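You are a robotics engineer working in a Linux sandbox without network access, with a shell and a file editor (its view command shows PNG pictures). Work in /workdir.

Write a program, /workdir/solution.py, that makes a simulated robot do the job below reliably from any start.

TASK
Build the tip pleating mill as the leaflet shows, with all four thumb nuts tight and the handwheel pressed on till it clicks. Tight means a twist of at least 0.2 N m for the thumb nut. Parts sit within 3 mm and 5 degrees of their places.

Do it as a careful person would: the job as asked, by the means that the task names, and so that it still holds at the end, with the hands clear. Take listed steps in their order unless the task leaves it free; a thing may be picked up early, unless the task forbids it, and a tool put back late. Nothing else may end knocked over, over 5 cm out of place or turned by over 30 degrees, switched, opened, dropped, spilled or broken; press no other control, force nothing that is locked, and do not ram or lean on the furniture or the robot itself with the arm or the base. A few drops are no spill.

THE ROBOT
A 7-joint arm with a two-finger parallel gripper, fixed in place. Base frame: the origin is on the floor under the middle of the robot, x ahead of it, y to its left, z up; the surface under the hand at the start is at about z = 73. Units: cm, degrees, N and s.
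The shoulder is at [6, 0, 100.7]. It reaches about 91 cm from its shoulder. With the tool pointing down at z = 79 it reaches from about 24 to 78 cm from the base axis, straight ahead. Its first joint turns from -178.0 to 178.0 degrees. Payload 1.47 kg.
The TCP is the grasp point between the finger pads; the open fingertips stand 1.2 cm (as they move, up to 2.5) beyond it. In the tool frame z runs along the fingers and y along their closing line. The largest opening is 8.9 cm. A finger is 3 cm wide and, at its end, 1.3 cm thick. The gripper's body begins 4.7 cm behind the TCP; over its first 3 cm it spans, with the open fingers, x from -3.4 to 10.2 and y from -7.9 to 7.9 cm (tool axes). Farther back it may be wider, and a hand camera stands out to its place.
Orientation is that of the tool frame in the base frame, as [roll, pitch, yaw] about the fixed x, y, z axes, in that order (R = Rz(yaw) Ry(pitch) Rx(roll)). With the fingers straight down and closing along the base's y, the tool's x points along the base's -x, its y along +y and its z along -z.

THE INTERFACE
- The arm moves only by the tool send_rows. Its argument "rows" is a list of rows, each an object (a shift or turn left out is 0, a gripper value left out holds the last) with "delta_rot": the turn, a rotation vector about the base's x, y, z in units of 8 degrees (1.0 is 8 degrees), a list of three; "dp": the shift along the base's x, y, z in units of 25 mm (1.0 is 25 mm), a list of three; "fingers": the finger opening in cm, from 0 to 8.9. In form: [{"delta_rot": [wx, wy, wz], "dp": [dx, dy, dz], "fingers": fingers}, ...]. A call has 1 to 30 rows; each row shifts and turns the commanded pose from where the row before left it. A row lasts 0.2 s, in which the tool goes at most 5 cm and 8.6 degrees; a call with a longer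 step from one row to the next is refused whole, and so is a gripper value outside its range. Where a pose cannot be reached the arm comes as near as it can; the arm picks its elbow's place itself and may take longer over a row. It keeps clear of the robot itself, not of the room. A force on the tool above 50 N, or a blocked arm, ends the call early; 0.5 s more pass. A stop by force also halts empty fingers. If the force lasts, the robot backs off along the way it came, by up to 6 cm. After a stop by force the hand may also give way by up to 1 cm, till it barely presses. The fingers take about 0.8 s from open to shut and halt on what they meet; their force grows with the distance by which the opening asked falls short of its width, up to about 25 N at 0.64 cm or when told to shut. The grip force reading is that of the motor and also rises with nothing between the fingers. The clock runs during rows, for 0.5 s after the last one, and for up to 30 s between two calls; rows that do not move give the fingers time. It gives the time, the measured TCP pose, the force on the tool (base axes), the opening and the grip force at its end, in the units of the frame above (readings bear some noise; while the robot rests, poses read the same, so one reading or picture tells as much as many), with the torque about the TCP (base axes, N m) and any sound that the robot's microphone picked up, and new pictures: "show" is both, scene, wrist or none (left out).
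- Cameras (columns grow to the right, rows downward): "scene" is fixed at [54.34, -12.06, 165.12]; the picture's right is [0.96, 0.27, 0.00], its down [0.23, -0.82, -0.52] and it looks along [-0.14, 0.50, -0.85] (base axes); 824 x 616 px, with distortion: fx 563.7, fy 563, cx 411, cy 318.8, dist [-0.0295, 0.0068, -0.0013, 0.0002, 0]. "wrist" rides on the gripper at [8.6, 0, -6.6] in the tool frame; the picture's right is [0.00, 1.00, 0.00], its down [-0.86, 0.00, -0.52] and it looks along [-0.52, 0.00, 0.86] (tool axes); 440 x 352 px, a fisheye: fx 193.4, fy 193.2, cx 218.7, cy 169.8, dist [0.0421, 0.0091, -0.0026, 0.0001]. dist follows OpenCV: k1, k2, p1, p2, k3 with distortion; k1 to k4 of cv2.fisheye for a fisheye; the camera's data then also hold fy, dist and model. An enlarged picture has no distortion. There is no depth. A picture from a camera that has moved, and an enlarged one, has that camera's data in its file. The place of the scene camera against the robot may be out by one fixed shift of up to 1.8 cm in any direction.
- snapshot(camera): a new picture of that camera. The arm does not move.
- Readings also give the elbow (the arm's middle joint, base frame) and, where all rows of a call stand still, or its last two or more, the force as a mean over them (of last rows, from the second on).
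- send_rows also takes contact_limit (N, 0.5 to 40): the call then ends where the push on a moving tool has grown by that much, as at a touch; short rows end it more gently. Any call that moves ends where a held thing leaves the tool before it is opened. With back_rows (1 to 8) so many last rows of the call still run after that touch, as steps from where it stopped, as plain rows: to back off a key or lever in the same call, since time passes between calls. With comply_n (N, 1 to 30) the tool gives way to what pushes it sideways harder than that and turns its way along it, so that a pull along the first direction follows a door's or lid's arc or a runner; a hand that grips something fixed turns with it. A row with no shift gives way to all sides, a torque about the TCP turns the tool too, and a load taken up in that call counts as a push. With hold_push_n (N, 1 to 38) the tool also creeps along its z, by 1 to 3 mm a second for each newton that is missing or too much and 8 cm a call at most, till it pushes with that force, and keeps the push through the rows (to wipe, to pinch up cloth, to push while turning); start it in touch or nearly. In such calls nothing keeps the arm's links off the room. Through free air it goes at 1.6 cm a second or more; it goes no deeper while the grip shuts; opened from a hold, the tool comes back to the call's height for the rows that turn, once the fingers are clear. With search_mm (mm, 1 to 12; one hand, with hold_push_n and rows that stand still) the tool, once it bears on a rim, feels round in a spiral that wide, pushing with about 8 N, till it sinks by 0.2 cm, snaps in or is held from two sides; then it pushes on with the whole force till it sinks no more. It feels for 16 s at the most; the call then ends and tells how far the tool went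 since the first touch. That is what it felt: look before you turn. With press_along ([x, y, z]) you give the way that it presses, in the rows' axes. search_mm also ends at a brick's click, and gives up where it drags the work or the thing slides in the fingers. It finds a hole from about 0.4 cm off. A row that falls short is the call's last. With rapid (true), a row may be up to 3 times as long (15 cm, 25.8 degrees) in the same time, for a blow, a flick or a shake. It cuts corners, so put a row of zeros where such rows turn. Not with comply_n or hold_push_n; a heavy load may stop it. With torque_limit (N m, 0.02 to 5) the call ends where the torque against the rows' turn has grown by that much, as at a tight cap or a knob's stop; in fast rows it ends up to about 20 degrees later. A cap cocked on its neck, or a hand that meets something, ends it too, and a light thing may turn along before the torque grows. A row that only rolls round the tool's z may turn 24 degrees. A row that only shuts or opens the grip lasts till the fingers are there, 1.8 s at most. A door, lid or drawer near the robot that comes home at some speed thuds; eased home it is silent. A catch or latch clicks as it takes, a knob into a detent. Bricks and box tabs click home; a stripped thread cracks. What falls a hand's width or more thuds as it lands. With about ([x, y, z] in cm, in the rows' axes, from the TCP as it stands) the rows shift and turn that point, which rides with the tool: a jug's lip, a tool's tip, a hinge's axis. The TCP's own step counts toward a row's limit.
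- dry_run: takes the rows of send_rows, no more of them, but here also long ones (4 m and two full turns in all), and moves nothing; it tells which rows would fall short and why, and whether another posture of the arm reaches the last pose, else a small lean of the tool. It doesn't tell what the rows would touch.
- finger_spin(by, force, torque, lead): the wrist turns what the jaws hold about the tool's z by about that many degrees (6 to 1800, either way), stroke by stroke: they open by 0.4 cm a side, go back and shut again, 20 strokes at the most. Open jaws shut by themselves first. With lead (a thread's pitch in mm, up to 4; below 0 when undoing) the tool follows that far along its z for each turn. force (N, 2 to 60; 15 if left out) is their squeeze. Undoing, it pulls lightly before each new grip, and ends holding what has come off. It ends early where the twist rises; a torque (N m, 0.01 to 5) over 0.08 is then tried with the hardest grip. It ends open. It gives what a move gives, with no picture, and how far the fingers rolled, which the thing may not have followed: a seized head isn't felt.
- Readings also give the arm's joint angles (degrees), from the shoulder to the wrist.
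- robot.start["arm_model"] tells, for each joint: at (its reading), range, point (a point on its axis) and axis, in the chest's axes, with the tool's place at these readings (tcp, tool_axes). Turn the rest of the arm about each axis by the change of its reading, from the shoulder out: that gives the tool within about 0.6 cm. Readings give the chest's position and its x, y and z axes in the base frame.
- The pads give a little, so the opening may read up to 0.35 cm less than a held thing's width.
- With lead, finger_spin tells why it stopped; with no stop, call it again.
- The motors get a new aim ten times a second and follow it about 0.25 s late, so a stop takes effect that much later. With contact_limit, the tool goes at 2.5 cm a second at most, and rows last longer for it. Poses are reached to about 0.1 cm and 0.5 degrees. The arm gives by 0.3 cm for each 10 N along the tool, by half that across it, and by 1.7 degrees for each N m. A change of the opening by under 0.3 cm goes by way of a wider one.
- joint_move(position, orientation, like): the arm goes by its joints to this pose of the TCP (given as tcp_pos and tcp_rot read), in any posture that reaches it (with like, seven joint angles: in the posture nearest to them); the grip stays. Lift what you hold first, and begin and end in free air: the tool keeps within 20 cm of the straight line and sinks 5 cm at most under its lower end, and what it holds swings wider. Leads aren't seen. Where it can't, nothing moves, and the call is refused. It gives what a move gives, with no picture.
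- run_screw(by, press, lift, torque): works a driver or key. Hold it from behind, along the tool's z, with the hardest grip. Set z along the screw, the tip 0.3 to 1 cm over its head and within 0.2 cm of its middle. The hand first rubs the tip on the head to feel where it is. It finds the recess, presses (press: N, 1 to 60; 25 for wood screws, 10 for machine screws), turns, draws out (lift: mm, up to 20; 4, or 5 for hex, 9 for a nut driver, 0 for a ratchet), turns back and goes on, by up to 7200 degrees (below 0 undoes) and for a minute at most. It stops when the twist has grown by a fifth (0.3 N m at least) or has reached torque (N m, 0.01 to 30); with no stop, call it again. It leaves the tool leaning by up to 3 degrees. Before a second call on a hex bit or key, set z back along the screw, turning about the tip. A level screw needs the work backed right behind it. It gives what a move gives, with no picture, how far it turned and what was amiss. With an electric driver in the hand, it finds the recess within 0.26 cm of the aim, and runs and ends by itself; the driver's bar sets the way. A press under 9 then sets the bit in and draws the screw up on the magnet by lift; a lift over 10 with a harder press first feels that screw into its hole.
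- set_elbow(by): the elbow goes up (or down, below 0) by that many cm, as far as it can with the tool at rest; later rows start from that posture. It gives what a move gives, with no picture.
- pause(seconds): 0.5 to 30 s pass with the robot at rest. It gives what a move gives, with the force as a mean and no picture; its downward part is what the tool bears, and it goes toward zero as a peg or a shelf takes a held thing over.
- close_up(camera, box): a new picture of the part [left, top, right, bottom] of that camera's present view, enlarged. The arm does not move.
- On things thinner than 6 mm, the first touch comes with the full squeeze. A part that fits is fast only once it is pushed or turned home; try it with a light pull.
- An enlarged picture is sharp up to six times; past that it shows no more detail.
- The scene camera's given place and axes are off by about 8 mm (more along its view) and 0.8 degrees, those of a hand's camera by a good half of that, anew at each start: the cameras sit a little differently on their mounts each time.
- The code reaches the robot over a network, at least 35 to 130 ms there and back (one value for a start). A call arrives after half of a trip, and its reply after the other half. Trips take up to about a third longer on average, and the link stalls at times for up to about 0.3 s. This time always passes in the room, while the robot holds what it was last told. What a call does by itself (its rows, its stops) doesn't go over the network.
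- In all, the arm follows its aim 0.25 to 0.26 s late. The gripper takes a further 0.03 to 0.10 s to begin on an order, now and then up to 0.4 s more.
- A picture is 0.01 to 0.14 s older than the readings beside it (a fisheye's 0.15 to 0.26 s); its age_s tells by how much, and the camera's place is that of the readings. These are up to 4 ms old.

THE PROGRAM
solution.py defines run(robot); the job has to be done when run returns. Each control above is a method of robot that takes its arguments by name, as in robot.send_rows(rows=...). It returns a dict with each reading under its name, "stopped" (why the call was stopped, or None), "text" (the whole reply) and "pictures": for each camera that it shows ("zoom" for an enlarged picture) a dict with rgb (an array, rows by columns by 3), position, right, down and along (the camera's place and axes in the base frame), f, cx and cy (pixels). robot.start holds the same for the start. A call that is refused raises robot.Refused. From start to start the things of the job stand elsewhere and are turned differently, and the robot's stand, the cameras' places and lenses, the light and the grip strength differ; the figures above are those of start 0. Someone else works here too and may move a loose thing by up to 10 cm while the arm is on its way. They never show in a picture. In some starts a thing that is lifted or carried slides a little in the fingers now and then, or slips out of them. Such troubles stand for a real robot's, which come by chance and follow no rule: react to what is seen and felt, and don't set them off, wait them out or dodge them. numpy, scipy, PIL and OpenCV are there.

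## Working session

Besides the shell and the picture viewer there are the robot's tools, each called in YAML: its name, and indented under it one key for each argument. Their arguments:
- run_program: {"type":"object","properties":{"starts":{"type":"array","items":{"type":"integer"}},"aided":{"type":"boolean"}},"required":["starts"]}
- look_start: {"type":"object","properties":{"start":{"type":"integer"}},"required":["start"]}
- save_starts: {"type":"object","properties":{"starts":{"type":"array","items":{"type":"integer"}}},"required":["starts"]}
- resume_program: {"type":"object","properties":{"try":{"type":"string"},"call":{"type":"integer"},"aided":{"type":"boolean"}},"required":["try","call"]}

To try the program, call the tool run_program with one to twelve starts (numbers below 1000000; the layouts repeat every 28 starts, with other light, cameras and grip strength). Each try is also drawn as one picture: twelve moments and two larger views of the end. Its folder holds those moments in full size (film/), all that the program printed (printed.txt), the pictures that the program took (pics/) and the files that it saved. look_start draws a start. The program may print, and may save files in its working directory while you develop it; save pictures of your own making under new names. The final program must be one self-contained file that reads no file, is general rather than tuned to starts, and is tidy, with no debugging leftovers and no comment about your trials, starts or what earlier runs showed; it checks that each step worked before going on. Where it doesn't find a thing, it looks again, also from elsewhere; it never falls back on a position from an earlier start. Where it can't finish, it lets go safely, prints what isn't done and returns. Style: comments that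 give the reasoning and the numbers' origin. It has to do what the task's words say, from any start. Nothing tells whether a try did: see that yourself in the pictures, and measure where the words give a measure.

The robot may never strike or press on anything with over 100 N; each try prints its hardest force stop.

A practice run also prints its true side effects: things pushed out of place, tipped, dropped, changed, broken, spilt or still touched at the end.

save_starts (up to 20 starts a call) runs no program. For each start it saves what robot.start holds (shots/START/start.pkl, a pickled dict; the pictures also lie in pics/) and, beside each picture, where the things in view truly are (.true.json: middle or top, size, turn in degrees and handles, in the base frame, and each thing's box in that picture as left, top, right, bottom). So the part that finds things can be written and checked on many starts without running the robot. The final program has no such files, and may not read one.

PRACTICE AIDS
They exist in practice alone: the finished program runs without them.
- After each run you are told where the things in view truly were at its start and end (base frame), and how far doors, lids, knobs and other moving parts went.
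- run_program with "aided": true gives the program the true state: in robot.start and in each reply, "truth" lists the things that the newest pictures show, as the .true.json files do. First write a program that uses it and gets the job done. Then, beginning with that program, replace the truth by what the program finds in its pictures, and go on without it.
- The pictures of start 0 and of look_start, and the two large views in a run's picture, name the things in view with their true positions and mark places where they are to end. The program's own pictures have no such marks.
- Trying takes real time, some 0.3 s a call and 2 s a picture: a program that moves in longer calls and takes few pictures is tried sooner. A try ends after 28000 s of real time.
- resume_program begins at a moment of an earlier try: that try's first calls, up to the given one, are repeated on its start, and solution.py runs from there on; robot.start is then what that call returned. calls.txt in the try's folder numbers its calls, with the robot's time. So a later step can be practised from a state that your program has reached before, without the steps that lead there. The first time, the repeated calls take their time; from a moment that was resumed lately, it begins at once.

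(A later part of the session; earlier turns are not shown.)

```bash
cd /workdir; cat src/10_geometry.py src/20_kit.py src/30_views.py
```

```text
import contextlib
import functools
import itertools

import cv2
import numpy as np
from scipy import fft
from scipy.ndimage import maximum_filter1d
from scipy.spatial.transform import Rotation

# ----------------------------------------------------------------------------
# Poses and solids.  Lengths are in cm; a pose is a 4 x 4 matrix.
# ----------------------------------------------------------------------------
EX, EY, EZ = np.eye(3)


def unit(v):
    return v / np.maximum(np.linalg.norm(v, axis=-1, keepdims=True), 1e-12)


def turn(axis, degrees):
    return cv2.Rodrigues(np.radians(degrees) * unit(np.asarray(axis, float)))[0]


def turn_vector(R):
    """The rotation vector of R, in degrees."""
    return Rotation.from_matrix(R).as_rotvec(degrees=True)


def pose(p=(0, 0, 0), R=np.eye(3)):
    T = np.eye(4)
    T[:3, :3], T[:3, 3] = R, p
    return T


def flat_pose(x, y, z, yaw):
    return pose((x, y, z), turn(EZ, yaw))


def inverse(T):
    return pose(-T[:3, :3].T @ T[:3, 3], T[:3, :3].T)


def apply(T, points):
    return np.asarray(points, float) @ T[:3, :3].T + T[:3, 3]


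def shifted(T, by):
    return pose(T[:3, 3] + by, T[:3, :3])


def bearing(v):
    return float(np.degrees(np.arctan2(v[1], v[0])))


def heading(degrees):
    return np.array([np.cos(np.radians(degrees)), np.sin(np.radians(degrees)), 0.0])


def wrap(degrees):
    return (degrees + 180.0) % 360.0 - 180.0


def angle_apart(A, B):
    """The turn between two poses (or between many), in degrees."""
    return np.degrees(np.arccos(np.clip(((A * B)[..., :3, :3].sum((-1, -2)) - 1) / 2, -1, 1)))


def angle_between(a, b):
    return float(np.degrees(np.arccos(np.clip(unit(a) @ unit(b), -1, 1))))


class Box:
    """A box between two corners, along the axes of its owner; all edges but the top ones may be rounded."""

    def __init__(self, lo, hi, rounding=0.0):
        lo, hi = np.minimum(lo, hi).astype(float), np.maximum(lo, hi).astype(float)
        self.mid, self.half, self.rounding = (lo + hi) / 2, (hi - lo) / 2, rounding

    def distance(self, p):
        d = np.abs(p - self.mid) - self.half
        return np.linalg.norm(np.maximum(d, 0), axis=-1) + np.minimum(d.max(-1), 0)

    def hides(self, eye, p, grow):
        """Which of the sight lines from eye to the points p pass through it."""
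        d, half = p - eye, self.half + grow - 0.3 * self.rounding
        d = np.where(np.abs(d) < 1e-9, 1e-9, d)
        a, b = (self.mid - half - eye) / d, (self.mid + half - eye) / d
        return np.maximum(np.minimum(a, b).max(-1), 0) < np.minimum(np.maximum(a, b).min(-1), 1)

    def corners(self):
        return self.mid + self.half * np.array(list(itertools.product((-1, 1), repeat=3)))

    def skin(self, step):
        grid = np.stack(np.meshgrid(*[np.linspace(-h, h, int(2 * h / step) + 2) for h in self.half]), -1).reshape(-1, 3)
        return self.mid + grid[(np.abs(grid) > self.half - 1e-6).any(1)]

    def edges(self, eye, step):
        out = []
        for k in range(3):
            i, j = (k + 1) % 3, (k + 2) % 3
            for si, sj in itertools.product((-1, 1), repeat=2):
                u, v, along = si * np.eye(3)[i], sj * np.eye(3)[j], np.eye(3)[k]
                a = self.mid + (u + v) * self.half
                faces = [n for n in (u, v) if n @ (eye - a) > 0]
                if self.rounding and (u + v)[2] <= 0:
                    # A rounded edge shows only as an outline, where the sight line grazes it.
                    grazed = unit(np.cross(along, eye - a))
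                    a += self.rounding * (grazed * np.sign(grazed @ (u + v)) - u - v)
                    faces *= len(faces) == 1
                if faces:
                    along = along * (self.half[k] - self.rounding)
                    out.append(line(a - along, a + along, step))
        return out


class Rod:
    """A cylinder along axis 0, 1 or 2 of its owner, from lo to hi on that axis."""

    def __init__(self, axis, at, radius, lo, hi):
        self.k, self.others = axis, [i for i in range(3) if i != axis]
        self.radius, self.half = radius, abs(hi - lo) / 2
        self.mid = np.zeros(3)
        self.mid[self.others], self.mid[axis] = at, (lo + hi) / 2

    def distance(self, p):
        q = p - self.mid
        a, b = np.linalg.norm(q[..., self.others], axis=-1) - self.radius, np.abs(q[..., self.k]) - self.half
        return np.hypot(np.maximum(a, 0), np.maximum(b, 0)) + np.minimum(np.maximum(a, b), 0)

    def hides(self, eye, p, grow):
        o, d = eye - self.mid, p - eye
        d = np.where(np.abs(d) < 1e-9, 1e-9, d)
        o2, d2 = o[self.others], d[:, self.others]
        a, b = (d2 * d2).sum(1), d2 @ o2
        disc = b * b - a * (o2 @ o2 - (self.radius + grow) ** 2)
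        root = np.sqrt(np.maximum(disc, 0))
        s, t = (-self.half - grow - o[self.k]) / d[:, self.k], (self.half + grow - o[self.k]) / d[:, self.k]
        enter = np.maximum(np.maximum((-b - root) / a, np.minimum(s, t)), 0)
        leave = np.minimum(np.minimum((-b + root) / a, np.maximum(s, t)), 1)
        return (disc > 0) & (enter < leave)

    def corners(self):
        axis = np.eye(3)[self.k]
        return np.vstack([ring(self.mid + s * self.half * axis, self.k, self.radius, self.radius * 0.39)[0]
                          for s in (-1, 1)])

    def skin(self, step):
        rings = [(h, self.radius) for h in np.linspace(-self.half, self.half, int(2 * self.half / step) + 2)]
        rings += [(h, r) for h in (-self.half, self.half) for r in np.arange(0, self.radius, step)]
        return np.vstack([ring(self.mid + h * np.eye(3)[self.k], self.k, r, step)[0] for h, r in rings])

    def edges(self, eye, step):
        axis, o = np.eye(3)[self.k], eye - self.mid
        across = o - o[self.k] * axis
        far = np.linalg.norm(across)
        out = []
        for s in (-1, 1):
            centre = self.mid + s * self.half * axis
            p, t = ring(centre, self.k, self.radius, step)
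            seen = (((eye - p) * (p - centre)).sum(1) > 0) | (s * o[self.k] > self.half)
            out.append((p[seen], t[seen]))
            if far > self.radius * 1.05:
                c = self.radius / far
                side = self.radius * (c * unit(across) + s * np.sqrt(1 - c * c) * np.cross(axis, unit(across)))
                out.append(line(self.mid + side - self.half * axis, self.mid + side + self.half * axis, step))
        return out


def line(a, b, step):
    """Points along a straight edge, and their tangents."""
    a, b = np.asarray(a, float), np.asarray(b, float)
    n = max(1, int(round(np.linalg.norm(b - a) / step)))
    return a + np.outer((np.arange(n) + 0.5) / n, b - a), np.tile(unit(b - a), (n, 1))


def ring(centre, axis, radius, step):
    """Points along a round edge, and their tangents."""
    n = max(12, int(round(2 * np.pi * radius / step)))
    a = 2 * np.pi * np.arange(n) / n
    u, v = np.eye(3)[(axis + 1) % 3], np.eye(3)[(axis + 2) % 3]
    return (centre + radius * (np.outer(np.cos(a), u) + np.outer(np.sin(a), v)),
            np.outer(-np.sin(a), u) + np.outer(np.cos(a), v))


def rim(centre, axis, side, radius):
    """A mark: the rim of a hole in the face that looks along side * axis."""
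    return (*ring(np.array(centre, float), axis, radius, 0.08), side * np.eye(3)[axis])


class Shape:
    """A thing as solids, less its grooves, with marks on its faces.

    A mark is (points, tangents, the face's normal).  Solids in `plain` hide and
    block, but have no edges to be fitted.
    """

    def __init__(self, solids, marks=(), grooves=(), plain=()):
        self.solids, self.marks, self.grooves = list(solids), list(marks), list(grooves)
        self.all = self.solids + list(plain)
        self.hulls = [s.corners() for s in self.all]
        self.corners = np.vstack(self.hulls)
        self.mid = (self.corners.min(0) + self.corners.max(0)) / 2
        self.size = np.linalg.norm(self.corners - self.mid, axis=1).max()

    @functools.lru_cache(None)
    def skin(self, step):
        """Points all over its surface, no more than `step` apart."""
        return np.vstack([s.skin(step) for s in self.all])

    def distance(self, p):
        return np.min([s.distance(p) for s in self.all], axis=0)

    def apart(self, A, B):
        """The farthest that a point of it moves between two poses."""
        return np.linalg.norm(apply(A, self.corners) - apply(B, self.corners), axis=1).max()

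    def hides(self, eye, p, grow):
        return np.any([s.hides(eye, p, grow) for s in self.all], axis=0)

    def edges(self, eye, step):
        """Points and tangents of the edges that are seen from eye (own axes)."""
        out = [e for s in self.solids for e in s.edges(eye, step)]
        for groove in self.grooves:
            out = [(p[groove.distance(p) > 0.1], t[groove.distance(p) > 0.1]) for p, t in out]
        marks = [mark for mark in self.marks if unit(eye - mark[0][0]) @ mark[2] > 0.25]
        p, t = (np.vstack([e[k] for e in out + marks]) for k in (0, 1))
        # A mark may lie a little under its face, which then must not hide it.
        keep = ~self.hides(eye, np.vstack([e[0] for e in out] + [m[0] + 0.15 * m[2] for m in marks]), -0.01)
        return p[keep], t[keep]


# ----------------------------------------------------------------------------
# The kit and the hand.  All sizes were measured in enlarged pictures from
# several sides.  The mill's axes: z up from the bench, x along the rollers
# toward the handwheel, y from the feed guide toward the catch tray.
# ----------------------------------------------------------------------------
BENCH_HEIGHT = 73.0         # as the task gives it; checked with the hand camera
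SIDES = (-1, 1)
STUD_X, STUD_Y, STUD_TOP = 5.6, 2.8, 11.35
PLATE_TOP, PLINTH_TOP, POST_TOP, PIN_TOP = 1.2, 3.6, 6.05, 7.15
STUDS = [(i * STUD_X, j * STUD_Y) for j in SIDES[::-1] for i in SIDES]
POSTS = [(-1.9, -5.2), (-1.9, -8.8)]
SHAFT_END = 10.0

WOOD_TINT = ((-0.07, 0.07), (-0.09, 0.09), (-0.8, 0.5))      # see TopView for what a tint is
UPRIGHT = np.eye(3)


class Pinch:
    """Two faces to grip by: their middle, the closing axis, their distance, how far the fingertips may go
    past the middle, how much less this hold is liked than the best, and how far it may move off the middle."""

    def __init__(self, middle, axis, width, depths=(1.0, 0.6, 0.3, 0.0), cost=0.0, room=(0, 0, 0)):
        self.middle, self.axis, self.width = np.array(middle, float), axis, width
        self.depths, self.cost, self.room = depths, cost, np.array(room)


class Kind:
    """A kind of thing.

    alike: the turns (about `pivot`) that leave it as it was.  rests: the ways that it can lie,
    first the one it has in the mill.  sway: the tilt from which it still falls back into each.
    """

    def __init__(self, name, shape, tint, pinches=(), alike=(UPRIGHT,), pivot=(0, 0, 0), rests=(UPRIGHT,), sway=(0,)):
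        self.name, self.shape, self.tint, self.pinches, self.sway = name, shape, tint, pinches, np.array(sway)
        self.alike = np.array([pose(pivot, R) @ inverse(pose(pivot)) for R in alike])
        self.rests = [pose((0, 0, -(shape.corners @ R[2]).min()), R) for R in rests]
        self.ups = np.array([(rest @ self.alike)[:, 2, :3] for rest in self.rests])     # the vertical in its axes

    def nearest_rest(self, T):
        """Which of its rests a pose (or each of many) is nearest to, and the tilt from it."""
        cosines = np.einsum("...i,rai->...ra", T[..., 2, :3], self.ups).max(-1)
        return cosines.argmax(-1), np.degrees(np.arccos(np.clip(cosines.max(-1), -1, 1)))

    def settled(self, T, level):
        """The pose that it falls into from T, on a surface at that level."""
        ups = self.ups.reshape(-1, 3) @ T[:3, :3].T
        up = ups[ups[:, 2].argmax()]
        T = moved(T, [swing(unit(np.cross(up, EZ)), apply(T, self.shape.mid))], [np.radians(angle_between(up, EZ))])
        return shifted(T, (level - apply(T, self.shape.corners)[:, 2].min()) * EZ)


def round_about(axis):
    return [turn(axis, a) for a in range(0, 360, 15)]


def block_kind(name, height, grooves, tint):
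    """A bearing block along y, standing on z = 0, with its two holes and its half bearings."""
    body = Box((-0.89, -3.79, 0), (0.89, 3.79, height))
    marks = [rim((0, s * STUD_Y, z), 2, side, 0.34) for s in SIDES for z, side in ((0.12, -1), (height - 0.12, 1))]
    for z, s in itertools.product(grooves, SIDES):
        p, t, normal = rim((s * 0.89, 0, z), 0, s, 0.53)
        within = body.distance(p) < 1e-6
        marks += [(p[within], t[within], normal),
                  (*line((-0.89, s * 0.53, z), (0.89, s * 0.53, z), 0.12), EZ if z else -EZ)]
    shape = Shape([body], marks, [Rod(0, (0, z), 0.53, -1, 1) for z in grooves])
    middle, alike, rests = (0, 0, height / 2), [UPRIGHT, turn(EZ, 180)], [UPRIGHT, turn(EY, 90)]
    if len(grooves) == 2:
        alike += [turn(EX, 180), turn(EY, 180)]
    else:
        rests += [turn(EY, 180)]
    pinches = [Pinch(middle, 0, 1.8, room=(0, 3, height / 2 - 0.75)), Pinch(middle, 1, 7.6, cost=1.5),
               Pinch(middle, 2, height, cost=1.0, room=(0, 3, 0))]
    sway = [30, 30, 30] if height < 2.5 else [15, 30]       # it topples at atan(width / height)
    return Kind(name, shape, tint, pinches, alike, middle, rests, sway)


def roller_kind(name, right_end, tint):
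    shape = Shape([Rod(0, (0, 0), 1.5, -3, 3), Rod(0, (0, 0), 0.8, -4.5, 4.5), Rod(0, (0, 0), 0.49, -6.83, right_end)])
    ends = [UPRIGHT, turn(EZ, 180)] if right_end == 6.83 else [UPRIGHT]
    return Kind(name, shape, tint, [Pinch((0, 0, 0), 1, 2.95, (1.0, 0.7), room=(1.5, 0, 0))],
                [E @ R for E in ends for R in round_about(EX)])


BASE = Kind("base", Shape(
    [Box((-7.95, -11.45, 0), (7.95, 10.95, PLATE_TOP)), Box((1.42, -7.78, PLATE_TOP), (2.38, -6.22, POST_TOP))]
    + [Box((s * 4.53, -3.96, PLATE_TOP), (s * 6.67, 3.96, PLINTH_TOP)) for s in SIDES]
    + [Box((s * 2.96, 4.28, PLATE_TOP), (s * 3.24, 10.12, 1.88)) for s in SIDES]
    + [Box((s * 1.0, y, PLATE_TOP), (s * 2.96, y + 0.28, 1.88)) for s in SIDES for y in (4.28, 9.84)]
    + [Rod(2, at, 0.29, PLINTH_TOP, STUD_TOP) for at in STUDS]
    + [Rod(2, at, 0.79, PLATE_TOP, POST_TOP) for at in POSTS]
    + [Rod(2, at, 0.29, POST_TOP, PIN_TOP) for at in POSTS]), ((-0.4, -0.08), (-0.55, -0.15), (-1.8, -0.35)))
UPRIGHTS = Shape(BASE.shape.solids[1:])
BOARD = Kind("board", Shape([Box((-11.5, -6, 0), (11.5, 6, 0.75))]), ((0.0, 0.22), (-0.22, 0.08), (-1.6, -0.4)))

BROWN = block_kind("brown block", 1.5, [1.5], ((0.1, 0.45), (0.2, 1.1), (-1.5, -0.2)))
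WHITE = block_kind("white block", 3.0, [0, 3.0], ((-0.25, -0.03), (-0.35, -0.09), (-0.6, 0.7)))
BLUE = block_kind("blue block", 2.0, [0], ((-1.3, -0.27), (-1.4, -0.48), (-1.8, 0.2)))
STEEL = roller_kind("steel roller", 9.94, ((-0.3, -0.03), (-0.42, -0.13), (-1.5, 0.7)))
BRASS = roller_kind("brass roller", 6.83, ((-0.07, 0.36), (0.25, 1.7), (-1.8, 0.5)))
NUT = Kind("thumb nut",
           Shape([Rod(2, (0, 0), 1.26, 0.38, 1.5)], [rim((0, 0, 1.5), 2, 1, 0.33), rim((0, 0, 0), 2, -1, 0.7)],
                 plain=[Rod(2, (0, 0), 0.7, 0, 0.38)]),
           ((-0.35, 0.03), (-0.55, -0.08), (-2.8, -0.45)),
           [Pinch((0, 0, 0.94), 0, 2.58, (0.6, 0.3)), Pinch((0, 0, 0.6), 0, 2.58, (0.6, 0.3), cost=1.5),
            Pinch((0, 0, 0.75), 2, 1.5, (1.0, 0.6), cost=1.0)],
           round_about(EZ), rests=[UPRIGHT, turn(EX, 90), turn(EX, 180)], sway=[30, 15, 30])
WHEEL = Kind("handwheel",
             Shape([Rod(0, (0, 0), 2.49, 0, 1.38), Rod(0, (0, 0), 2.41, 1.38, 1.78)],
                   [rim((0, 0, 0), 0, -1, 0.67)], plain=[Rod(0, (0, 0), 1.7, 1.78, 2.08)]),
             ((0.62, 2.5), (-0.5, 0.22), (-2.6, -0.1)),
             [Pinch((0.7, 0, 0), 1, 5.0, (1.0, 0.7)), Pinch((1.2, 0, 0), 1, 5.0, (0.7, 0.4), cost=2.0)],
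             round_about(EX), rests=[UPRIGHT, turn(EY, -90), turn(EY, 90)], sway=[0, 30, 30])
TRAY = Kind("catch tray",
            Shape([Box((-2.8, -2.5, 0), (2.8, 2.5, 3), rounding=0.4)],
                  [(*line((s * 2.52, -2, 3), (s * 2.52, 2, 3), 0.15), EZ) for s in SIDES]
                  + [(*line((-2.3, s * 2.22, 3), (2.3, s * 2.22, 3), 0.15), EZ) for s in SIDES]),
            ((0.27, 1.0), (0.25, 1.9), (-1.8, 0.1)),
            [Pinch((0, 0, 1.8), 0, 5.6, room=(0, 1.3, 0.7)), Pinch((0, 0, 1.8), 1, 5.0, room=(1.5, 0, 0.7))],
            [UPRIGHT, turn(EZ, 180)], rests=[UPRIGHT, turn(EX, 90), turn(EY, 90), turn(EX, 180)],
            sway=[45, 15, 15, 30])
GUIDE = Kind("feed guide",
             Shape([Box((-2.8, -4.2, 0), (2.8, 4.2, 0.48)), Box((-1.09, -4.2, 0.48), (-0.31, 2.96, 2.07))],
                   [rim((-1.92, y, z), 2, side, 0.4) for y in (1.0, -2.6) for z, side in ((0, -1), (0.48, 1))]),
             ((-0.08, 0.18), (0.35, 2.2), (-0.7, 0.5)),
             [Pinch((-0.7, -0.6, 1.65), 0, 0.8, room=(0, 2.5, 0)), Pinch((-0.7, -0.62, 1.5), 1, 7.16, cost=1.5),
              Pinch((0, 0, 0.6), 1, 8.4, cost=4.0), Pinch((0, 0, 0.3), 0, 5.6, cost=5.0, room=(0, 2.5, 0))],
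             # Upside down it lies on its rib and on one of its long edges.
             rests=[UPRIGHT, turn(EY, 180 - 27), turn(EY, 180 + 43)], sway=[70, 0, 0])

# The leaflet's steps in their order: what goes where in the mill's axes.
SHAFT_HEIGHT = 5.1
STEPS = ([(BROWN, (s * STUD_X, 0, PLINTH_TOP)) for s in SIDES] + [(STEEL, (0, 0, SHAFT_HEIGHT))]
         + [(WHITE, (s * STUD_X, 0, SHAFT_HEIGHT)) for s in SIDES] + [(BRASS, (0, 0, 8.1))]
         + [(BLUE, (s * STUD_X, 0, 8.1)) for s in SIDES] + [(NUT, (*at, 10.1)) for at in STUDS]
         + [(WHEEL, (8.6, 0, SHAFT_HEIGHT)), (TRAY, (0, 7.2, PLATE_TOP)), (GUIDE, (0, -6.2, POST_TOP))])

WIDEST = 8.9
# The hand camera's place in the tool frame, as the pictures' data give it.
CAMERA = pose((8.63, 0, -6.62), np.column_stack([EY, unit(np.array([-0.8562, 0, -0.5167])),
                                                 unit(np.array([-0.5167, 0, 0.8562]))]))


def tip_length(opening):
    """How far the fingertips stand beyond the TCP: they swing on 5.5 cm links (fitted to touches of the bench)."""
    return np.sqrt(5.5 ** 2 - (opening / 2 - 0.9) ** 2) - 2.98


def finger_solids(opening, tip):
    h = opening / 2
    out = []
    for s in SIDES:
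        out += [Box((-1.55, s * h, tip - 4.7), (1.55, s * (h + 0.75), tip)),                  # pad
                Box((-0.85, s * (h + 0.7), tip - 4.7), (0.85, s * (h + 1.4), tip - 1.0)),     # its backing
                Box((-1.45, s * min(h + 0.2, 3.0), -4.7), (1.45, s * (h + 1.6), tip - 4.0)),  # inner link
                Box((-1.1, s * (h + 1.4), -4.9), (1.1, s * (h + 3.3), min(tip - 4.9, -3.0)))]  # knuckle
    return out


HAND_BODY = [Box((-2.9, -5.3, -7.5), (2.9, 5.3, -4.7)), Box((-3.9, -5.3, -16), (3.9, 5.3, -7.5)),
             Box((-0.7, -8.7, -9.5), (0.7, 8.7, -4.7)), Box((-5.8, -1.8, -12.5), (-3, 1.8, -7.5)),
             Box((-4.6, -4.6, -30), (4.6, 4.6, -16))]
CAMERA_BODY = [Box((7.5, -1.4, -10.5), (11.2, 1.4, -6.4)), Box((3, -0.7, -13.5), (8.5, 0.7, -8.8))]


@functools.lru_cache(None)
def hand_shape(width, play=0.0):
    """The hand round a thing of that width, the fingers opened by `play` but as long as when shut on it."""
    return Shape(finger_solids(min(width + play, WIDEST), tip_length(width)) + HAND_BODY + CAMERA_BODY)


def hand_screen(opening):
    """What of the hand stands in the hand camera's view."""
    return Shape(finger_solids(opening, tip_length(opening)) + HAND_BODY[:3])


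# ----------------------------------------------------------------------------
# Pictures, and fitting shapes to their edges
# ----------------------------------------------------------------------------
class View:
    """One picture with its camera.  `mount` is the camera's error, as a pose in its own axes."""

    def __init__(self, picture, mount=np.eye(4), hand=None):
        self.rgb = np.ascontiguousarray(picture["rgb"])
        self.height, self.width = self.rgb.shape[:2]
        axes = np.column_stack([picture["right"], picture["down"], picture["along"]])
        self.given = pose(picture["position"], Rotation.from_matrix(axes).as_matrix())
        self.f = np.array([picture["f"], picture.get("fy", picture["f"])])
        self.c = np.array([picture["cx"], picture["cy"]])
        self.dist, self.model = picture.get("dist"), picture.get("model")
        self.hand = hand        # (shape, pose) of the gripper, which hides things
        self.smooth = None
        self.set_mount(mount)

    def set_mount(self, mount):
        self.T = self.given @ mount
        self.eye = self.T[:3, 3]

    def to_pixels(self, q):
        """Pixels of points given in the camera's axes; far outside where they can't be seen."""
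        if self.model == "fisheye":
            r = np.maximum(np.hypot(q[..., 0], q[..., 1]), 1e-9)
            a = np.arctan2(r, q[..., 2])
            bent = a * np.polyval([*self.dist[::-1], 1], a * a)
            m, seen = q[..., :2] * (bent / r)[..., None], a < 1.05    # the lens' circle ends at 60 degrees
        else:
            m = q[..., :2] / np.maximum(q[..., 2:], 1e-3)
            r2 = (m * m).sum(-1)
            seen = (q[..., 2] > 0.5) & (r2 < 6)
            if self.model == "radial":
                k1, k2, p1, p2, k3 = self.dist
                x, y = m[..., 0], m[..., 1]
                seen &= r2 < 1.5
                m = m * (1 + r2 * (k1 + r2 * (k2 + r2 * k3)))[..., None] + np.stack(
                    [2 * p1 * x * y + p2 * (r2 + 2 * x * x), p1 * (r2 + 2 * y * y) + 2 * p2 * x * y], -1)
        return np.where(seen[..., None], m * self.f + self.c, -1e4)

    def project(self, points):
        return self.to_pixels((np.asarray(points, float) - self.eye) @ self.T[:3, :3])

    def inside(self, px, border=0):
        return ((px[..., 0] >= border) & (px[..., 0] <= self.width - 1 - border)
                & (px[..., 1] >= border) & (px[..., 1] <= self.height - 1 - border))

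    def hidden(self, points, screens=()):
        """Which points lie behind the gripper or one of the (shape, pose) screens."""
        out = np.zeros(len(points), bool)
        for shape, T in [*screens, *([self.hand] if self.hand else [])]:
            back = inverse(T)
            out |= shape.hides(apply(back, self.eye), apply(back, points), 0.03)
        return out

    def colours(self, px):
        if self.smooth is None:
            self.smooth = cv2.GaussianBlur(self.rgb.astype(np.float32), (0, 0), 0.7)
        px = px.astype(np.float32)
        return cv2.remap(self.smooth, px[..., 0], px[..., 1], cv2.INTER_LINEAR, borderMode=cv2.BORDER_REPLICATE)


class Edges:
    """The edges of a posed shape in one view, and the colour steps found across them."""
    KEPT = 5        # steps kept for each point

    def __init__(self, view, shape, T, reach, screens=(), step=0.3):
        self.view = view
        local, tangent = shape.edges(apply(inverse(T), view.eye), step)
        p = apply(T, local)
        px = view.project(p)
        keep = view.inside(px, 4) & ~view.hidden(p, screens)
        self.p, self.px, self.tangent = p[keep], px[keep], tangent[keep] @ T[:3, :3].T
        self.count = len(self.p)
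        if not self.count:
            return
        along = view.project(self.p + 0.01 * self.tangent) - self.px
        self.scale = view.f[0] / np.linalg.norm(self.p - view.eye, axis=1)          # pixels per cm
        # An edge that is seen end on crowds its points together; they count for less.
        self.share = np.minimum(np.linalg.norm(along, axis=1) / (0.01 * self.scale), 1)
        along = unit(along)
        self.normal = along[:, ::-1] * [1, -1]
        n = int(np.clip(reach * self.scale.mean(), 4, 50))
        across = np.arange(-n - 1, n + 2)
        grid = self.px[:, None] + across[None, :, None] * self.normal[:, None]
        profile = np.mean([view.colours(grid + s * along[:, None]) for s in (-1.5, 0, 1.5)], axis=0)
        # A step counts by its size against the brightness, so that dark faces count too.
        slope = np.linalg.norm(profile[:, 2:] - profile[:, :-2], axis=2)
        slope /= np.sqrt(profile[:, 1:-1].mean(axis=(1, 2))[:, None] + 20)
        a, b, c = slope[:, :-2], slope[:, 1:-1], slope[:, 2:]
        peak = (b >= a) & (b > c) & (b > 0.3)
        offset = across[2:-2] + np.where(peak, (a - c) / np.minimum(2 * (a - 2 * b + c), -1e-6), 0)
        strength = np.where(peak, b / (b + 1.5), 0)
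        best = np.argsort(-strength * np.exp(-(offset / n) ** 2), axis=1)[:, :self.KEPT]
        self.offset, self.strength = np.take_along_axis(offset, best, 1), np.take_along_axis(strength, best, 1)

    def rates(self, moves):
        """How fast each point crosses its edge (pixels) with each of the small moves."""
        return np.column_stack([((self.view.project(self.p + 1e-3 * apply(m, self.p)) - self.px)
                                 * self.normal).sum(1) * 1e3 for m in moves])

    def support(self, spread=0.05):
        """0 to 1: how well the edges lie on steps of the picture."""
        sigma = np.maximum(spread * self.scale, 1.0)
        near = (self.strength * np.exp(-0.5 * (self.offset / sigma[:, None]) ** 2)).max(1)
        return float(np.average(near, weights=self.share))


class Outline:
    """A thing's edges just as one picture shows them.  In later fits it stands in for the
    shape, whose small faults (chamfers, roundings) then don't read as a move.

    The edges are sought round the pose `fitted`, and kept in the axes of the pose T.
    """

    def __init__(self, view, shape, fitted, T):
        self.size, e = shape.size, Edges(view, shape, fitted, 0.3, step=0.15)
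        self.p = self.tangent = np.zeros((0, 3))
        if e.count:
            pull = e.strength * np.exp(-0.5 * (e.offset / (0.12 * e.scale[:, None])) ** 2)
            offset, keep = e.offset[np.arange(e.count), pull.argmax(1)], (pull.max(1) > 0.25) & (e.share > 0.3)
            across = unit(np.cross(e.tangent, e.p - view.eye))
            rate = ((view.project(e.p + 0.01 * across) - e.px) * e.normal).sum(1) / 0.01
            self.p = apply(inverse(T), (e.p + across * (offset / rate)[:, None])[keep])
            self.tangent = e.tangent[keep] @ T[:3, :3]

    def edges(self, eye, step):
        return self.p, self.tangent


def settle_edges(edges, rates, wide, narrow, stiffness, at=0.0):
    """The amounts of some small moves that bring edges onto their steps.

    Each point is drawn to the steps near it, and `near` shrinks from wide to
    narrow (cm).  stiffness holds each amount toward -at.
    """
    J = np.vstack(rates)
    offset, strength, scale, share = (np.concatenate([getattr(e, k) for e in edges])
                                      for k in ("offset", "strength", "scale", "share"))
    x = np.zeros(J.shape[1])
    for spread in np.geomspace(wide, narrow, 14):
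        sigma = np.maximum(spread * scale, 0.9)
        gap = offset - (J @ x)[:, None]
        w = strength * np.exp(-0.5 * (gap / sigma[:, None]) ** 2)
        total = w.sum(1)
        pull, weight = (w * gap).sum(1) / (total + 1e-9), share * total / (total + 0.3) / sigma ** 2
        x += np.linalg.solve(J.T @ (J * weight[:, None]) + np.diag(stiffness), J.T @ (weight * pull) - stiffness * (x + at))
    return x


def slide(direction):
    """The small move of one cm along a direction."""
    return pose(direction, np.zeros((3, 3)))


def swing(axis, about):
    """The small move of one radian about an axis through a point."""
    W = np.cross(np.eye(3), axis)
    return pose(-W @ about, W)


def moved(T, moves, amounts):
    m = sum(a * m for a, m in zip(amounts, moves))
    R = cv2.Rodrigues(np.array([m[2, 1], m[0, 2], m[1, 0]]))[0]
    return pose(T[:3, 3] + apply(m, T[:3, 3]), R @ T[:3, :3])
```

```bash
cd /workdir; cat src/40_arm.py src/50_finding.py
```

```text
# ----------------------------------------------------------------------------
# The arm
# ----------------------------------------------------------------------------
def pointing_down(azimuth):
    """The tool's axes with the fingers down and the camera toward that bearing."""
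    x = heading(azimuth)
    return np.column_stack([x, np.cross(-EZ, x), -EZ])


class Arm:
    """Sends poses as rows, keeps track of the commanded pose, and takes pictures."""
    ROW_CM, ROW_DEGREES = 2.5, 8.0      # the rows' units

    def __init__(self, robot):
        self.robot = robot
        self.mount = np.eye(4)          # the hand camera's mounting error, once it is known
        self.note(robot.start)
        self.aim = self.tool.copy()
        model = robot.start["arm_model"]
        shoulder, _, _, elbow, _, wrist, flange = np.array(model["point"])
        self.shoulder = shoulder + robot.start["chest position"]
        self.stretch = np.linalg.norm(elbow - shoulder) + np.linalg.norm(wrist - elbow)
        z = np.array(model["axis"][6])
        self.hand_length = (np.array(model["tcp"]) - wrist) @ z
        self.wrist_offset = np.linalg.norm(np.cross(flange - wrist, z))

    def note(self, reply):
        self.reply = reply
        self.tool = pose(reply["tcp_pos"], Rotation.from_euler("xyz", reply["tcp_rot"], degrees=True).as_matrix())
        self.opening = reply["opening"]
        self.force = np.array(reply.get("mean force", reply["contact_force"]))

    def wrist(self, T):
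        """Where the forearm ends at a pose of the tool (or at many)."""
        z = T[..., :3, 2]
        flange = T[..., :3, 3] - self.hand_length * z
        back = self.shoulder - flange
        return flange + self.wrist_offset * unit(back - (back * z).sum(-1, keepdims=True) * z)

    def slack(self, T):
        """By how much the arm could stretch further at a pose; below 0 it is out of reach."""
        return self.stretch - np.linalg.norm(self.wrist(T) - self.shoulder, axis=-1)

    def spin(self, T):
        """The angle of the last joint at a pose: 0 with the camera on the side away from the robot."""
        x, y, outward = T[..., :3, 0], T[..., :3, 1], (self.wrist(T) - self.shoulder) * [1, 1, 0]
        return np.degrees(np.arctan2((outward * y).sum(-1), (outward * x).sum(-1)))

    def unfold(self, T):
        """A pose as bearing, radius and height from the shoulder, lean (2), and spin of the last joint."""
        d = T[:3, 3] - self.shoulder
        R = turn(EZ, -bearing(d)) @ T[:3, :3]
        lean = unit(np.cross(-EZ, R[:, 2])) * angle_between(-EZ, R[:, 2])
        upright = Rotation.from_rotvec(-lean, degrees=True).as_matrix() @ R
        return np.array([bearing(d), np.hypot(d[0], d[1]), d[2], lean[0], lean[1], bearing(upright[:, 0])])

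    def fold(self, q):
        R = turn(EZ, q[0]) @ Rotation.from_rotvec([q[3], q[4], 0], degrees=True).as_matrix() @ pointing_down(q[5])
        return pose(self.shoulder + q[1] * heading(q[0]) + q[2] * EZ, R)

    def drawn_in(self, T, spare=0.7):
        """The pose, brought toward the shoulder as far as it takes to reach it."""
        inward = -unit((T[:3, 3] - self.shoulder) * [1, 1, 0])
        for _ in range(4):
            T = shifted(T, inward * max(0.0, spare - self.slack(T)))
        return T

    def line(self, a, b, step=3.5):
        """Poses on the way from a to b that keep 33 cm from the robot's axis and never turn the
        last joint through its stop."""
        qa, qb = self.unfold(a), self.unfold(b)
        last_joint = -self.reply["joint angles"][6]
        qa[5] = last_joint + wrap(qa[5] - last_joint)
        d = qb - qa
        angle = abs(wrap(d[0]) + d[5]) + np.hypot(d[3], d[4]) + np.radians(abs(wrap(d[0]))) * np.hypot(qa[3], qa[4])
        n = int(np.ceil(max(np.linalg.norm(b[:3, 3] - a[:3, 3]) / step, angle / 7.0, 1)))
        poses = []
        for t in np.linspace(0, 1, n + 1):
            p, q = (1 - t) * a[:3, 3] + t * b[:3, 3] - self.shoulder, qa + t * d
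            q[:2] = bearing(p), max(np.hypot(p[0], p[1]), min(33, qa[1], qb[1]))
            poses.append(self.fold(q))
        return poses

    @staticmethod
    def straight(a, b, step=3.5, degrees=7.5):
        w = turn_vector(b[:3, :3] @ a[:3, :3].T)
        n = int(np.ceil(max(np.linalg.norm(b[:3, 3] - a[:3, 3]) / step, np.linalg.norm(w) / degrees, 1)))
        return [pose(a[:3, 3] + t * (b[:3, 3] - a[:3, 3]),
                     Rotation.from_rotvec(t * w, degrees=True).as_matrix() @ a[:3, :3])
                for t in np.arange(1, n + 1) / n]

    def rows(self, poses):
        rows, last = [], self.aim
        for T in poses:
            w = turn_vector(T[:3, :3] @ last[:3, :3].T)
            rows.append({"dp": ((T[:3, 3] - last[:3, 3]) / self.ROW_CM).tolist(),
                         "delta_rot": (w / self.ROW_DEGREES).tolist()})
            last = T
        return rows

    def follow(self, poses, fingers=None, rest=0, **options):
        """Go through the poses.  Returns why the arm stopped on the way, or None."""
        # A row may go 5 cm and 8.6 degrees at most.
        poses = poses[:1] + [T for a, b in zip(poses, poses[1:]) for T in self.straight(a, b, 4.8, 8.4)] + poses[-1:] * rest
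        while poses:
            poses = self.straight(self.aim, poses[0], 4.8, 8.4) + poses[1:]
            part, poses = poses[:30], poses[30:]
            rows = self.rows(part)
            if fingers is not None:
                rows[0]["fingers"] = float(fingers)
            self.note(self.robot.send_rows(rows=rows, **options))
            self.track(part[-1], 0.15 if np.abs([row["dp"] for row in rows[-4:]]).max() > 0.25 else 0.4)
            if self.reply["stopped"]:
                return self.reply["stopped"]
        return None

    def track(self, wanted, trust):
        """Update the commanded pose, which drifts by some 0.04 cm a call.  The arm ends a slow move 0.05 cm
        from it and a fast one up to 0.3 cm, so a reading is trusted in part; after a stop it is all there is."""
        off, w = self.tool[:3, 3] - wanted[:3, 3], turn_vector(self.tool[:3, :3] @ wanted[:3, :3].T)
        near = not self.reply["stopped"] and np.linalg.norm(off) < 0.7
        self.aim = pose(wanted[:3, 3] + (trust if near else 1) * off,
                        Rotation.from_rotvec(w * (0.2 if near and np.linalg.norm(w) < 0.8 else 1),
                                             degrees=True).as_matrix() @ wanted[:3, :3])

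    def is_at(self, T, within=0.35):
        return np.linalg.norm(self.tool[:3, 3] - T[:3, 3]) < within and angle_apart(self.tool, T) < 2

    def heard(self, sound):
        return any(line.startswith("heard") and sound in line for line in self.reply["text"].splitlines())

    def move(self, T, step=3.5, **options):
        return self.follow(self.straight(self.aim, T, step), **options)

    def grip(self, opening):
        self.note(self.robot.send_rows(rows=[{"fingers": float(opening)}]))
        return self.opening

    def feel_for_hole(self, way, force):
        """Bear along a way and feel round for 0.4 cm till the held thing sinks in."""
        self.note(self.robot.send_rows(rows=[{}] * 5, hold_push_n=force, search_mm=4, press_along=way.tolist()))
        # The arm has given way to the force that is left: 0.03 cm a newton along the tool, half of it across.
        R = self.tool[:3, :3]
        self.aim = shifted(self.tool, -R @ ([0.015, 0.015, 0.03] * (self.force @ R)))

    def spin_fingers(self, **arguments):
        self.note(self.robot.finger_spin(**arguments))
        self.aim = self.tool.copy()

    def raise_elbow(self):
        """The elbow wanders sideways as the hand turns; the reckoning of reach and room takes it to be on top."""
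        outward = unit((self.wrist(self.tool) - self.shoulder) * [1, 1, 0])
        if abs(np.cross(outward, self.reply["elbow"] - self.shoulder)[2]) > 10:
            self.note(self.robot.set_elbow(by=20))

    def wait(self, seconds=0.6):
        self.note(self.robot.pause(seconds=seconds))

    def view(self, picture):
        tool = View(picture).given @ inverse(CAMERA)
        view = View(picture, self.mount, (hand_screen(self.opening), tool))
        view.tool = tool
        return view

    def look(self):
        """The hand camera's whole picture."""
        return self.view(self.robot.snapshot(camera="wrist")["pictures"]["wrist"])

    def look_at(self, points, margin=5):
        """An enlarged picture of the hand camera round some points; None if they are out of view."""
        lens = View(self.robot.start["pictures"]["wrist"])
        px = lens.to_pixels(apply(inverse(self.tool @ CAMERA @ self.mount), points))
        px = px[lens.inside(px, 2)]
        if len(px) < 0.5 * len(points):
            return None
        mid, half = (px.min(0) + px.max(0)) / 2, np.maximum((px.max(0) - px.min(0)) / 2 + margin, 30)
        box = np.concatenate([np.maximum(mid - half, 0), np.minimum(mid + half, [lens.width, lens.height])])
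        return self.view(self.robot.close_up(camera="wrist", box=box.tolist())["pictures"]["zoom"])


# ----------------------------------------------------------------------------
# Finding things by colour and outline
# ----------------------------------------------------------------------------
class Chart:
    """A square grid on the bench."""

    def __init__(self, centre, half, cell):
        self.cell, self.n = cell, int(2 * half / cell)
        self.corner = np.array(centre, float) - [half, half, 0]
        self.points = self.point(np.dstack(np.meshgrid(np.arange(self.n), np.arange(self.n))))

    def point(self, index):
        index = np.asarray(index, float)
        return self.corner + self.cell * np.concatenate([index, np.zeros_like(index[..., :1])], -1)

    def index(self, points):
        return (points[..., :2] - self.corner[:2]) / self.cell

    def read(self, layer, points):
        i = np.clip(np.rint(self.index(points)).astype(int), 0, self.n - 1)
        return layer[i[..., 1], i[..., 0]]

    def disc(self, radius):
        return cv2.getStructuringElement(cv2.MORPH_ELLIPSE, (2 * int(round(radius / self.cell)) + 1,) * 2)


def blurred(layer, sigma):
    """A wide Gaussian blur, done at a coarser scale for speed."""
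    k = max(1, int(sigma / 3))
    small = cv2.resize(layer.astype(np.float32), None, fx=1 / k, fy=1 / k, interpolation=cv2.INTER_AREA)
    return cv2.resize(cv2.GaussianBlur(small, (0, 0), sigma / k), layer.shape[1::-1])


class TopView:
    """A picture laid flat on the chart, its colours taken against those of the bench's wood.

    A tint is (log R/G, log G/B, log G).  Less the wood's tint nearby, it hardly
    changes with the light or the camera's colour cast.  `on_bench` marks cells that are
    known to lie on the bench; it keeps the cream leaflet from being taken for the wood.
    """

    def __init__(self, view, chart, on_bench=True):
        self.view, self.chart = view, chart
        px, sight = view.project(chart.points), view.eye - chart.points
        behind_hand = view.hidden(chart.points[::4, ::4].reshape(-1, 3)).reshape(px[::4, ::4].shape[:2])
        behind_hand = cv2.resize(cv2.dilate(behind_hand.astype(np.uint8), np.ones((3, 3))), px.shape[1::-1])
        self.seen = view.inside(px, 2) & (behind_hand == 0) & (unit(sight)[..., 2] > 0.3)
        rgb = view.colours(px)
        log = np.log(rgb + 6)
        tint = np.dstack([log[..., 0] - log[..., 1], log[..., 1] - log[..., 2], log[..., 1]])
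        self.tint = tint - self.wood_tint(tint, (on_bench + 0.01) / np.linalg.norm(sight, axis=-1) ** 3)
        # In a patch of sun the wood's red is clipped; it is still yellower than anything white.
        sunlit = self.seen & (rgb[..., 0] > 248) & (self.tint[..., 0] < 0.05) & (np.abs(self.tint[..., 1]) < 0.11)
        self.wood = np.maximum(self.like(WOOD_TINT), sunlit)

    def wood_tint(self, tint, weight):
        """The wood is the commonest bright warm tint; it is then followed across light and shade."""
        warm = self.seen & (tint[..., 0] > -0.02) & (tint[..., 1] > 0.12) & (tint[..., 2] > 4.4)
        if not warm.any():
            return np.array([0.17, 0.27, 5.1])
        counts, a, b = np.histogram2d(*tint[warm][:, :2].T, bins=40, range=[(-0.1, 0.5), (0.1, 0.7)],
                                      weights=weight[warm])
        i, j = np.unravel_index(cv2.GaussianBlur(counts, (0, 0), 1.5).argmax(), counts.shape)
        wood = warm & (np.abs(tint[..., :2] - [a[i], b[j]]).max(-1) < 0.05)
        usual = np.median(tint[wood if wood.any() else warm], axis=0).astype(np.float32)
        local = usual
        for sigma in (10, 5):
            wood = self.seen & (np.abs(tint - local) < [0.06, 0.07, 0.4]).all(-1)
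            total = blurred(tint * wood[..., None], sigma / self.chart.cell) + 0.02 * local
            local = total / (blurred(wood, sigma / self.chart.cell)[..., None] + 0.02)
        return local

    def like(self, ranges):
        """0 to 1: how well each cell's tint lies in the ranges."""
        lo, hi = np.array(ranges, np.float32).T
        inside = np.minimum(self.tint - lo, hi - self.tint) / np.float32([0.06, 0.08, 0.25])
        return np.clip(inside.min(-1) + 0.5, 0, 1) * self.seen

    def outline(self, shape, T, first=(0, 0), size=None):
        """The cells that a posed shape covers in this view."""
        mask, eye = np.zeros((size or self.chart.n,) * 2, np.uint8), self.view.eye
        for corners in shape.hulls:
            d = apply(T, corners) - eye
            far = (eye[2] - self.chart.corner[2]) / np.maximum(-d[:, 2:], 1.0)
            cells = self.chart.index(eye + d * far) - first
            cv2.fillConvexPoly(mask, cv2.convexHull(np.rint(cells * 16).astype(np.int32)), 1, shift=4)
        return mask

    def cover(self, things):
        mask = np.zeros_like(self.seen)
        for shape, T in things:
            mask |= self.outline(shape, T) > 0
        return mask


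class Search:
    """Looks for one kind of thing in a top view, leaving out the cells that known things cover."""

    def __init__(self, top, kind, covered=False, ground=False):
        self.top, self.kind, self.chart = top, kind, top.chart
        self.open = (top.seen & ~np.asarray(covered)).astype(np.float32)
        self.like = top.like(kind.tint) * self.open * (1 - top.wood)
        self.ground = np.maximum(top.wood, ground) * self.open
        self.rim = self.chart.disc(0.5 + 0.1 * kind.shape.size)

    def spots(self, where, most):
        """Places in `where` (a mask) that are rich in the thing's colour and poor in it further out."""
        sigma = 0.4 * self.kind.shape.size / self.chart.cell
        rich = (blurred(self.like, sigma) - blurred(self.like, 2 * sigma)) * where
        rich *= np.minimum(3 * blurred(self.ground, 2 * sigma) / (blurred(self.open, 2 * sigma) + 0.01), 1)
        out = []
        while len(out) < most and rich.max() > 0.03:
            i, j = np.unravel_index(rich.argmax(), rich.shape)
            out.append(self.chart.point((j, i)))
            cv2.circle(rich, (int(j), int(i)), int(2 * sigma), 0, -1)
        return out

    def match(self, poses, reach):
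        """Each of the poses, shifted by up to `reach` to where it matches best: (score, pose).

        The score is 1 where the outline is filled with the thing's colour and has bare ground round it.
        """
        shape, chart, eye = self.kind.shape, self.chart, self.top.view.eye
        sight = apply(poses[0], shape.mid) - eye
        middle = chart.index(eye + sight * (chart.corner[2] - eye[2]) / sight[2])
        half = int((shape.size * min(np.linalg.norm(sight) / -sight[2], 1.6) * 1.15 + 1.2) / chart.cell)
        play, first = int(np.ceil(reach / chart.cell)), np.rint(middle).astype(int) - half
        size = (fft.next_fast_len(2 * (half + play) + 1, real=True),) * 2
        cut = np.float32([[1, 0, play - first[0]], [0, 1, play - first[1]]])
        like, opened, ground = fft.rfft2([cv2.warpAffine(m, cut, size, flags=cv2.INTER_NEAREST)
                                          for m in (self.like, self.open, self.ground)])
        bodies = np.array([self.top.outline(shape, T, first, 2 * half + 1) for T in poses])
        rims = np.array([cv2.dilate(body, self.rim) - body for body in bodies])
        bodies, rims = (np.conj(fft.rfft2(np.float32(m / (m.sum((1, 2), keepdims=True) + 1)), size)) for m in (bodies, rims))
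        filled, in_view, spilt, rim_in_view, bare = (
            fft.irfft2(layer * masks, size)[:, :2 * play + 1, :2 * play + 1]
            for layer, masks in ((like, bodies), (opened, bodies), (like, rims), (opened, rims), (ground, rims)))
        score = filled / np.maximum(in_view, 0.5) - spilt / np.maximum(rim_in_view, 0.3)
        score *= np.minimum((bare + 0.03) / (0.4 * rim_in_view + 0.03), 1) * (0.8 + 0.2 * in_view)
        nearer = sight[2] / (chart.corner[2] - eye[2])      # a raised thing shifts less than its image
        out = []
        for T, scores in zip(poses, score):
            i, j = np.unravel_index(scores.argmax(), scores.shape)
            out.append((float(scores[i, j]), shifted(T, np.array([j - play, i - play, 0]) * chart.cell * nearer)))
        return out

    def match_at(self, spot, rest, level):
        """The good matches near a spot, the best first: in a resting posture at that level, at any yaw."""
        shape, eye = self.kind.shape, self.top.view.eye
        height = level + apply(rest, shape.mid)[2]
        middle = eye + (spot - eye) * (height - eye[2]) / (spot[2] - eye[2])
        # Turning about the vertical brings it back to the same look this many times.
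        repeats = sum((rest @ S @ inverse(rest))[2, 2] > 0.99 for S in self.kind.alike)
        poses = [pose(middle, turn(EZ, yaw) @ rest[:3, :3]) @ pose(-shape.mid) for yaw in range(0, 360 // repeats, 10)]
        matches = self.match(poses, 0.6 * shape.size)
        score = np.array([m[0] for m in matches])
        peak = (score >= np.roll(score, 1)) & (score >= np.roll(score, -1)) & (score > score.max() - 0.15)
        return [matches[i] for i in np.argsort(-score) if peak[i]][:4]


def flat_moves(T):
    return [slide(EX), slide(EY), swing(EZ, T[:3, 3])]


def fit(views, shape, T, wide, moves=flat_moves, stiffness=1.0, screens=()):
    """Fit a shape to the edges in some views, from up to `wide` cm off.  Returns its pose and support."""
    at = 0.0
    for spread in (wide, wide / 3, 0.04):
        edges = [Edges(v, shape, T, 3 * spread, screens, max(0.15, shape.size / 40)) for v in views if v]
        edges = [e for e in edges if e.count >= 8]
        if not edges:
            return T, 0.0
        ways = moves(T)
        x = settle_edges(edges, [e.rates(ways) for e in edges], spread, spread / 2, np.ones(len(ways)) * stiffness, at)
        T, at = moved(T, ways, x), at + x
    return T, float(np.average([e.support() for e in edges], weights=[e.count for e in edges]))


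def best_fit(views, shape, poses, wide, moves=flat_moves, screens=()):
    """Of the fits from several poses, the one that accounts for the most edge; the first if they are even."""
    def evidence(T, support):
        return (support - 0.25) * sum(e.share.sum() for e in (Edges(v, shape, T, 0.1, screens) for v in views if v) if e.count)

    fits = [fit(views, shape, T, wide, moves, screens=screens) for T in poses]
    return fits[np.argmax([evidence(*f) * (1.03 if f is fits[0] else 1) for f in fits])]
```

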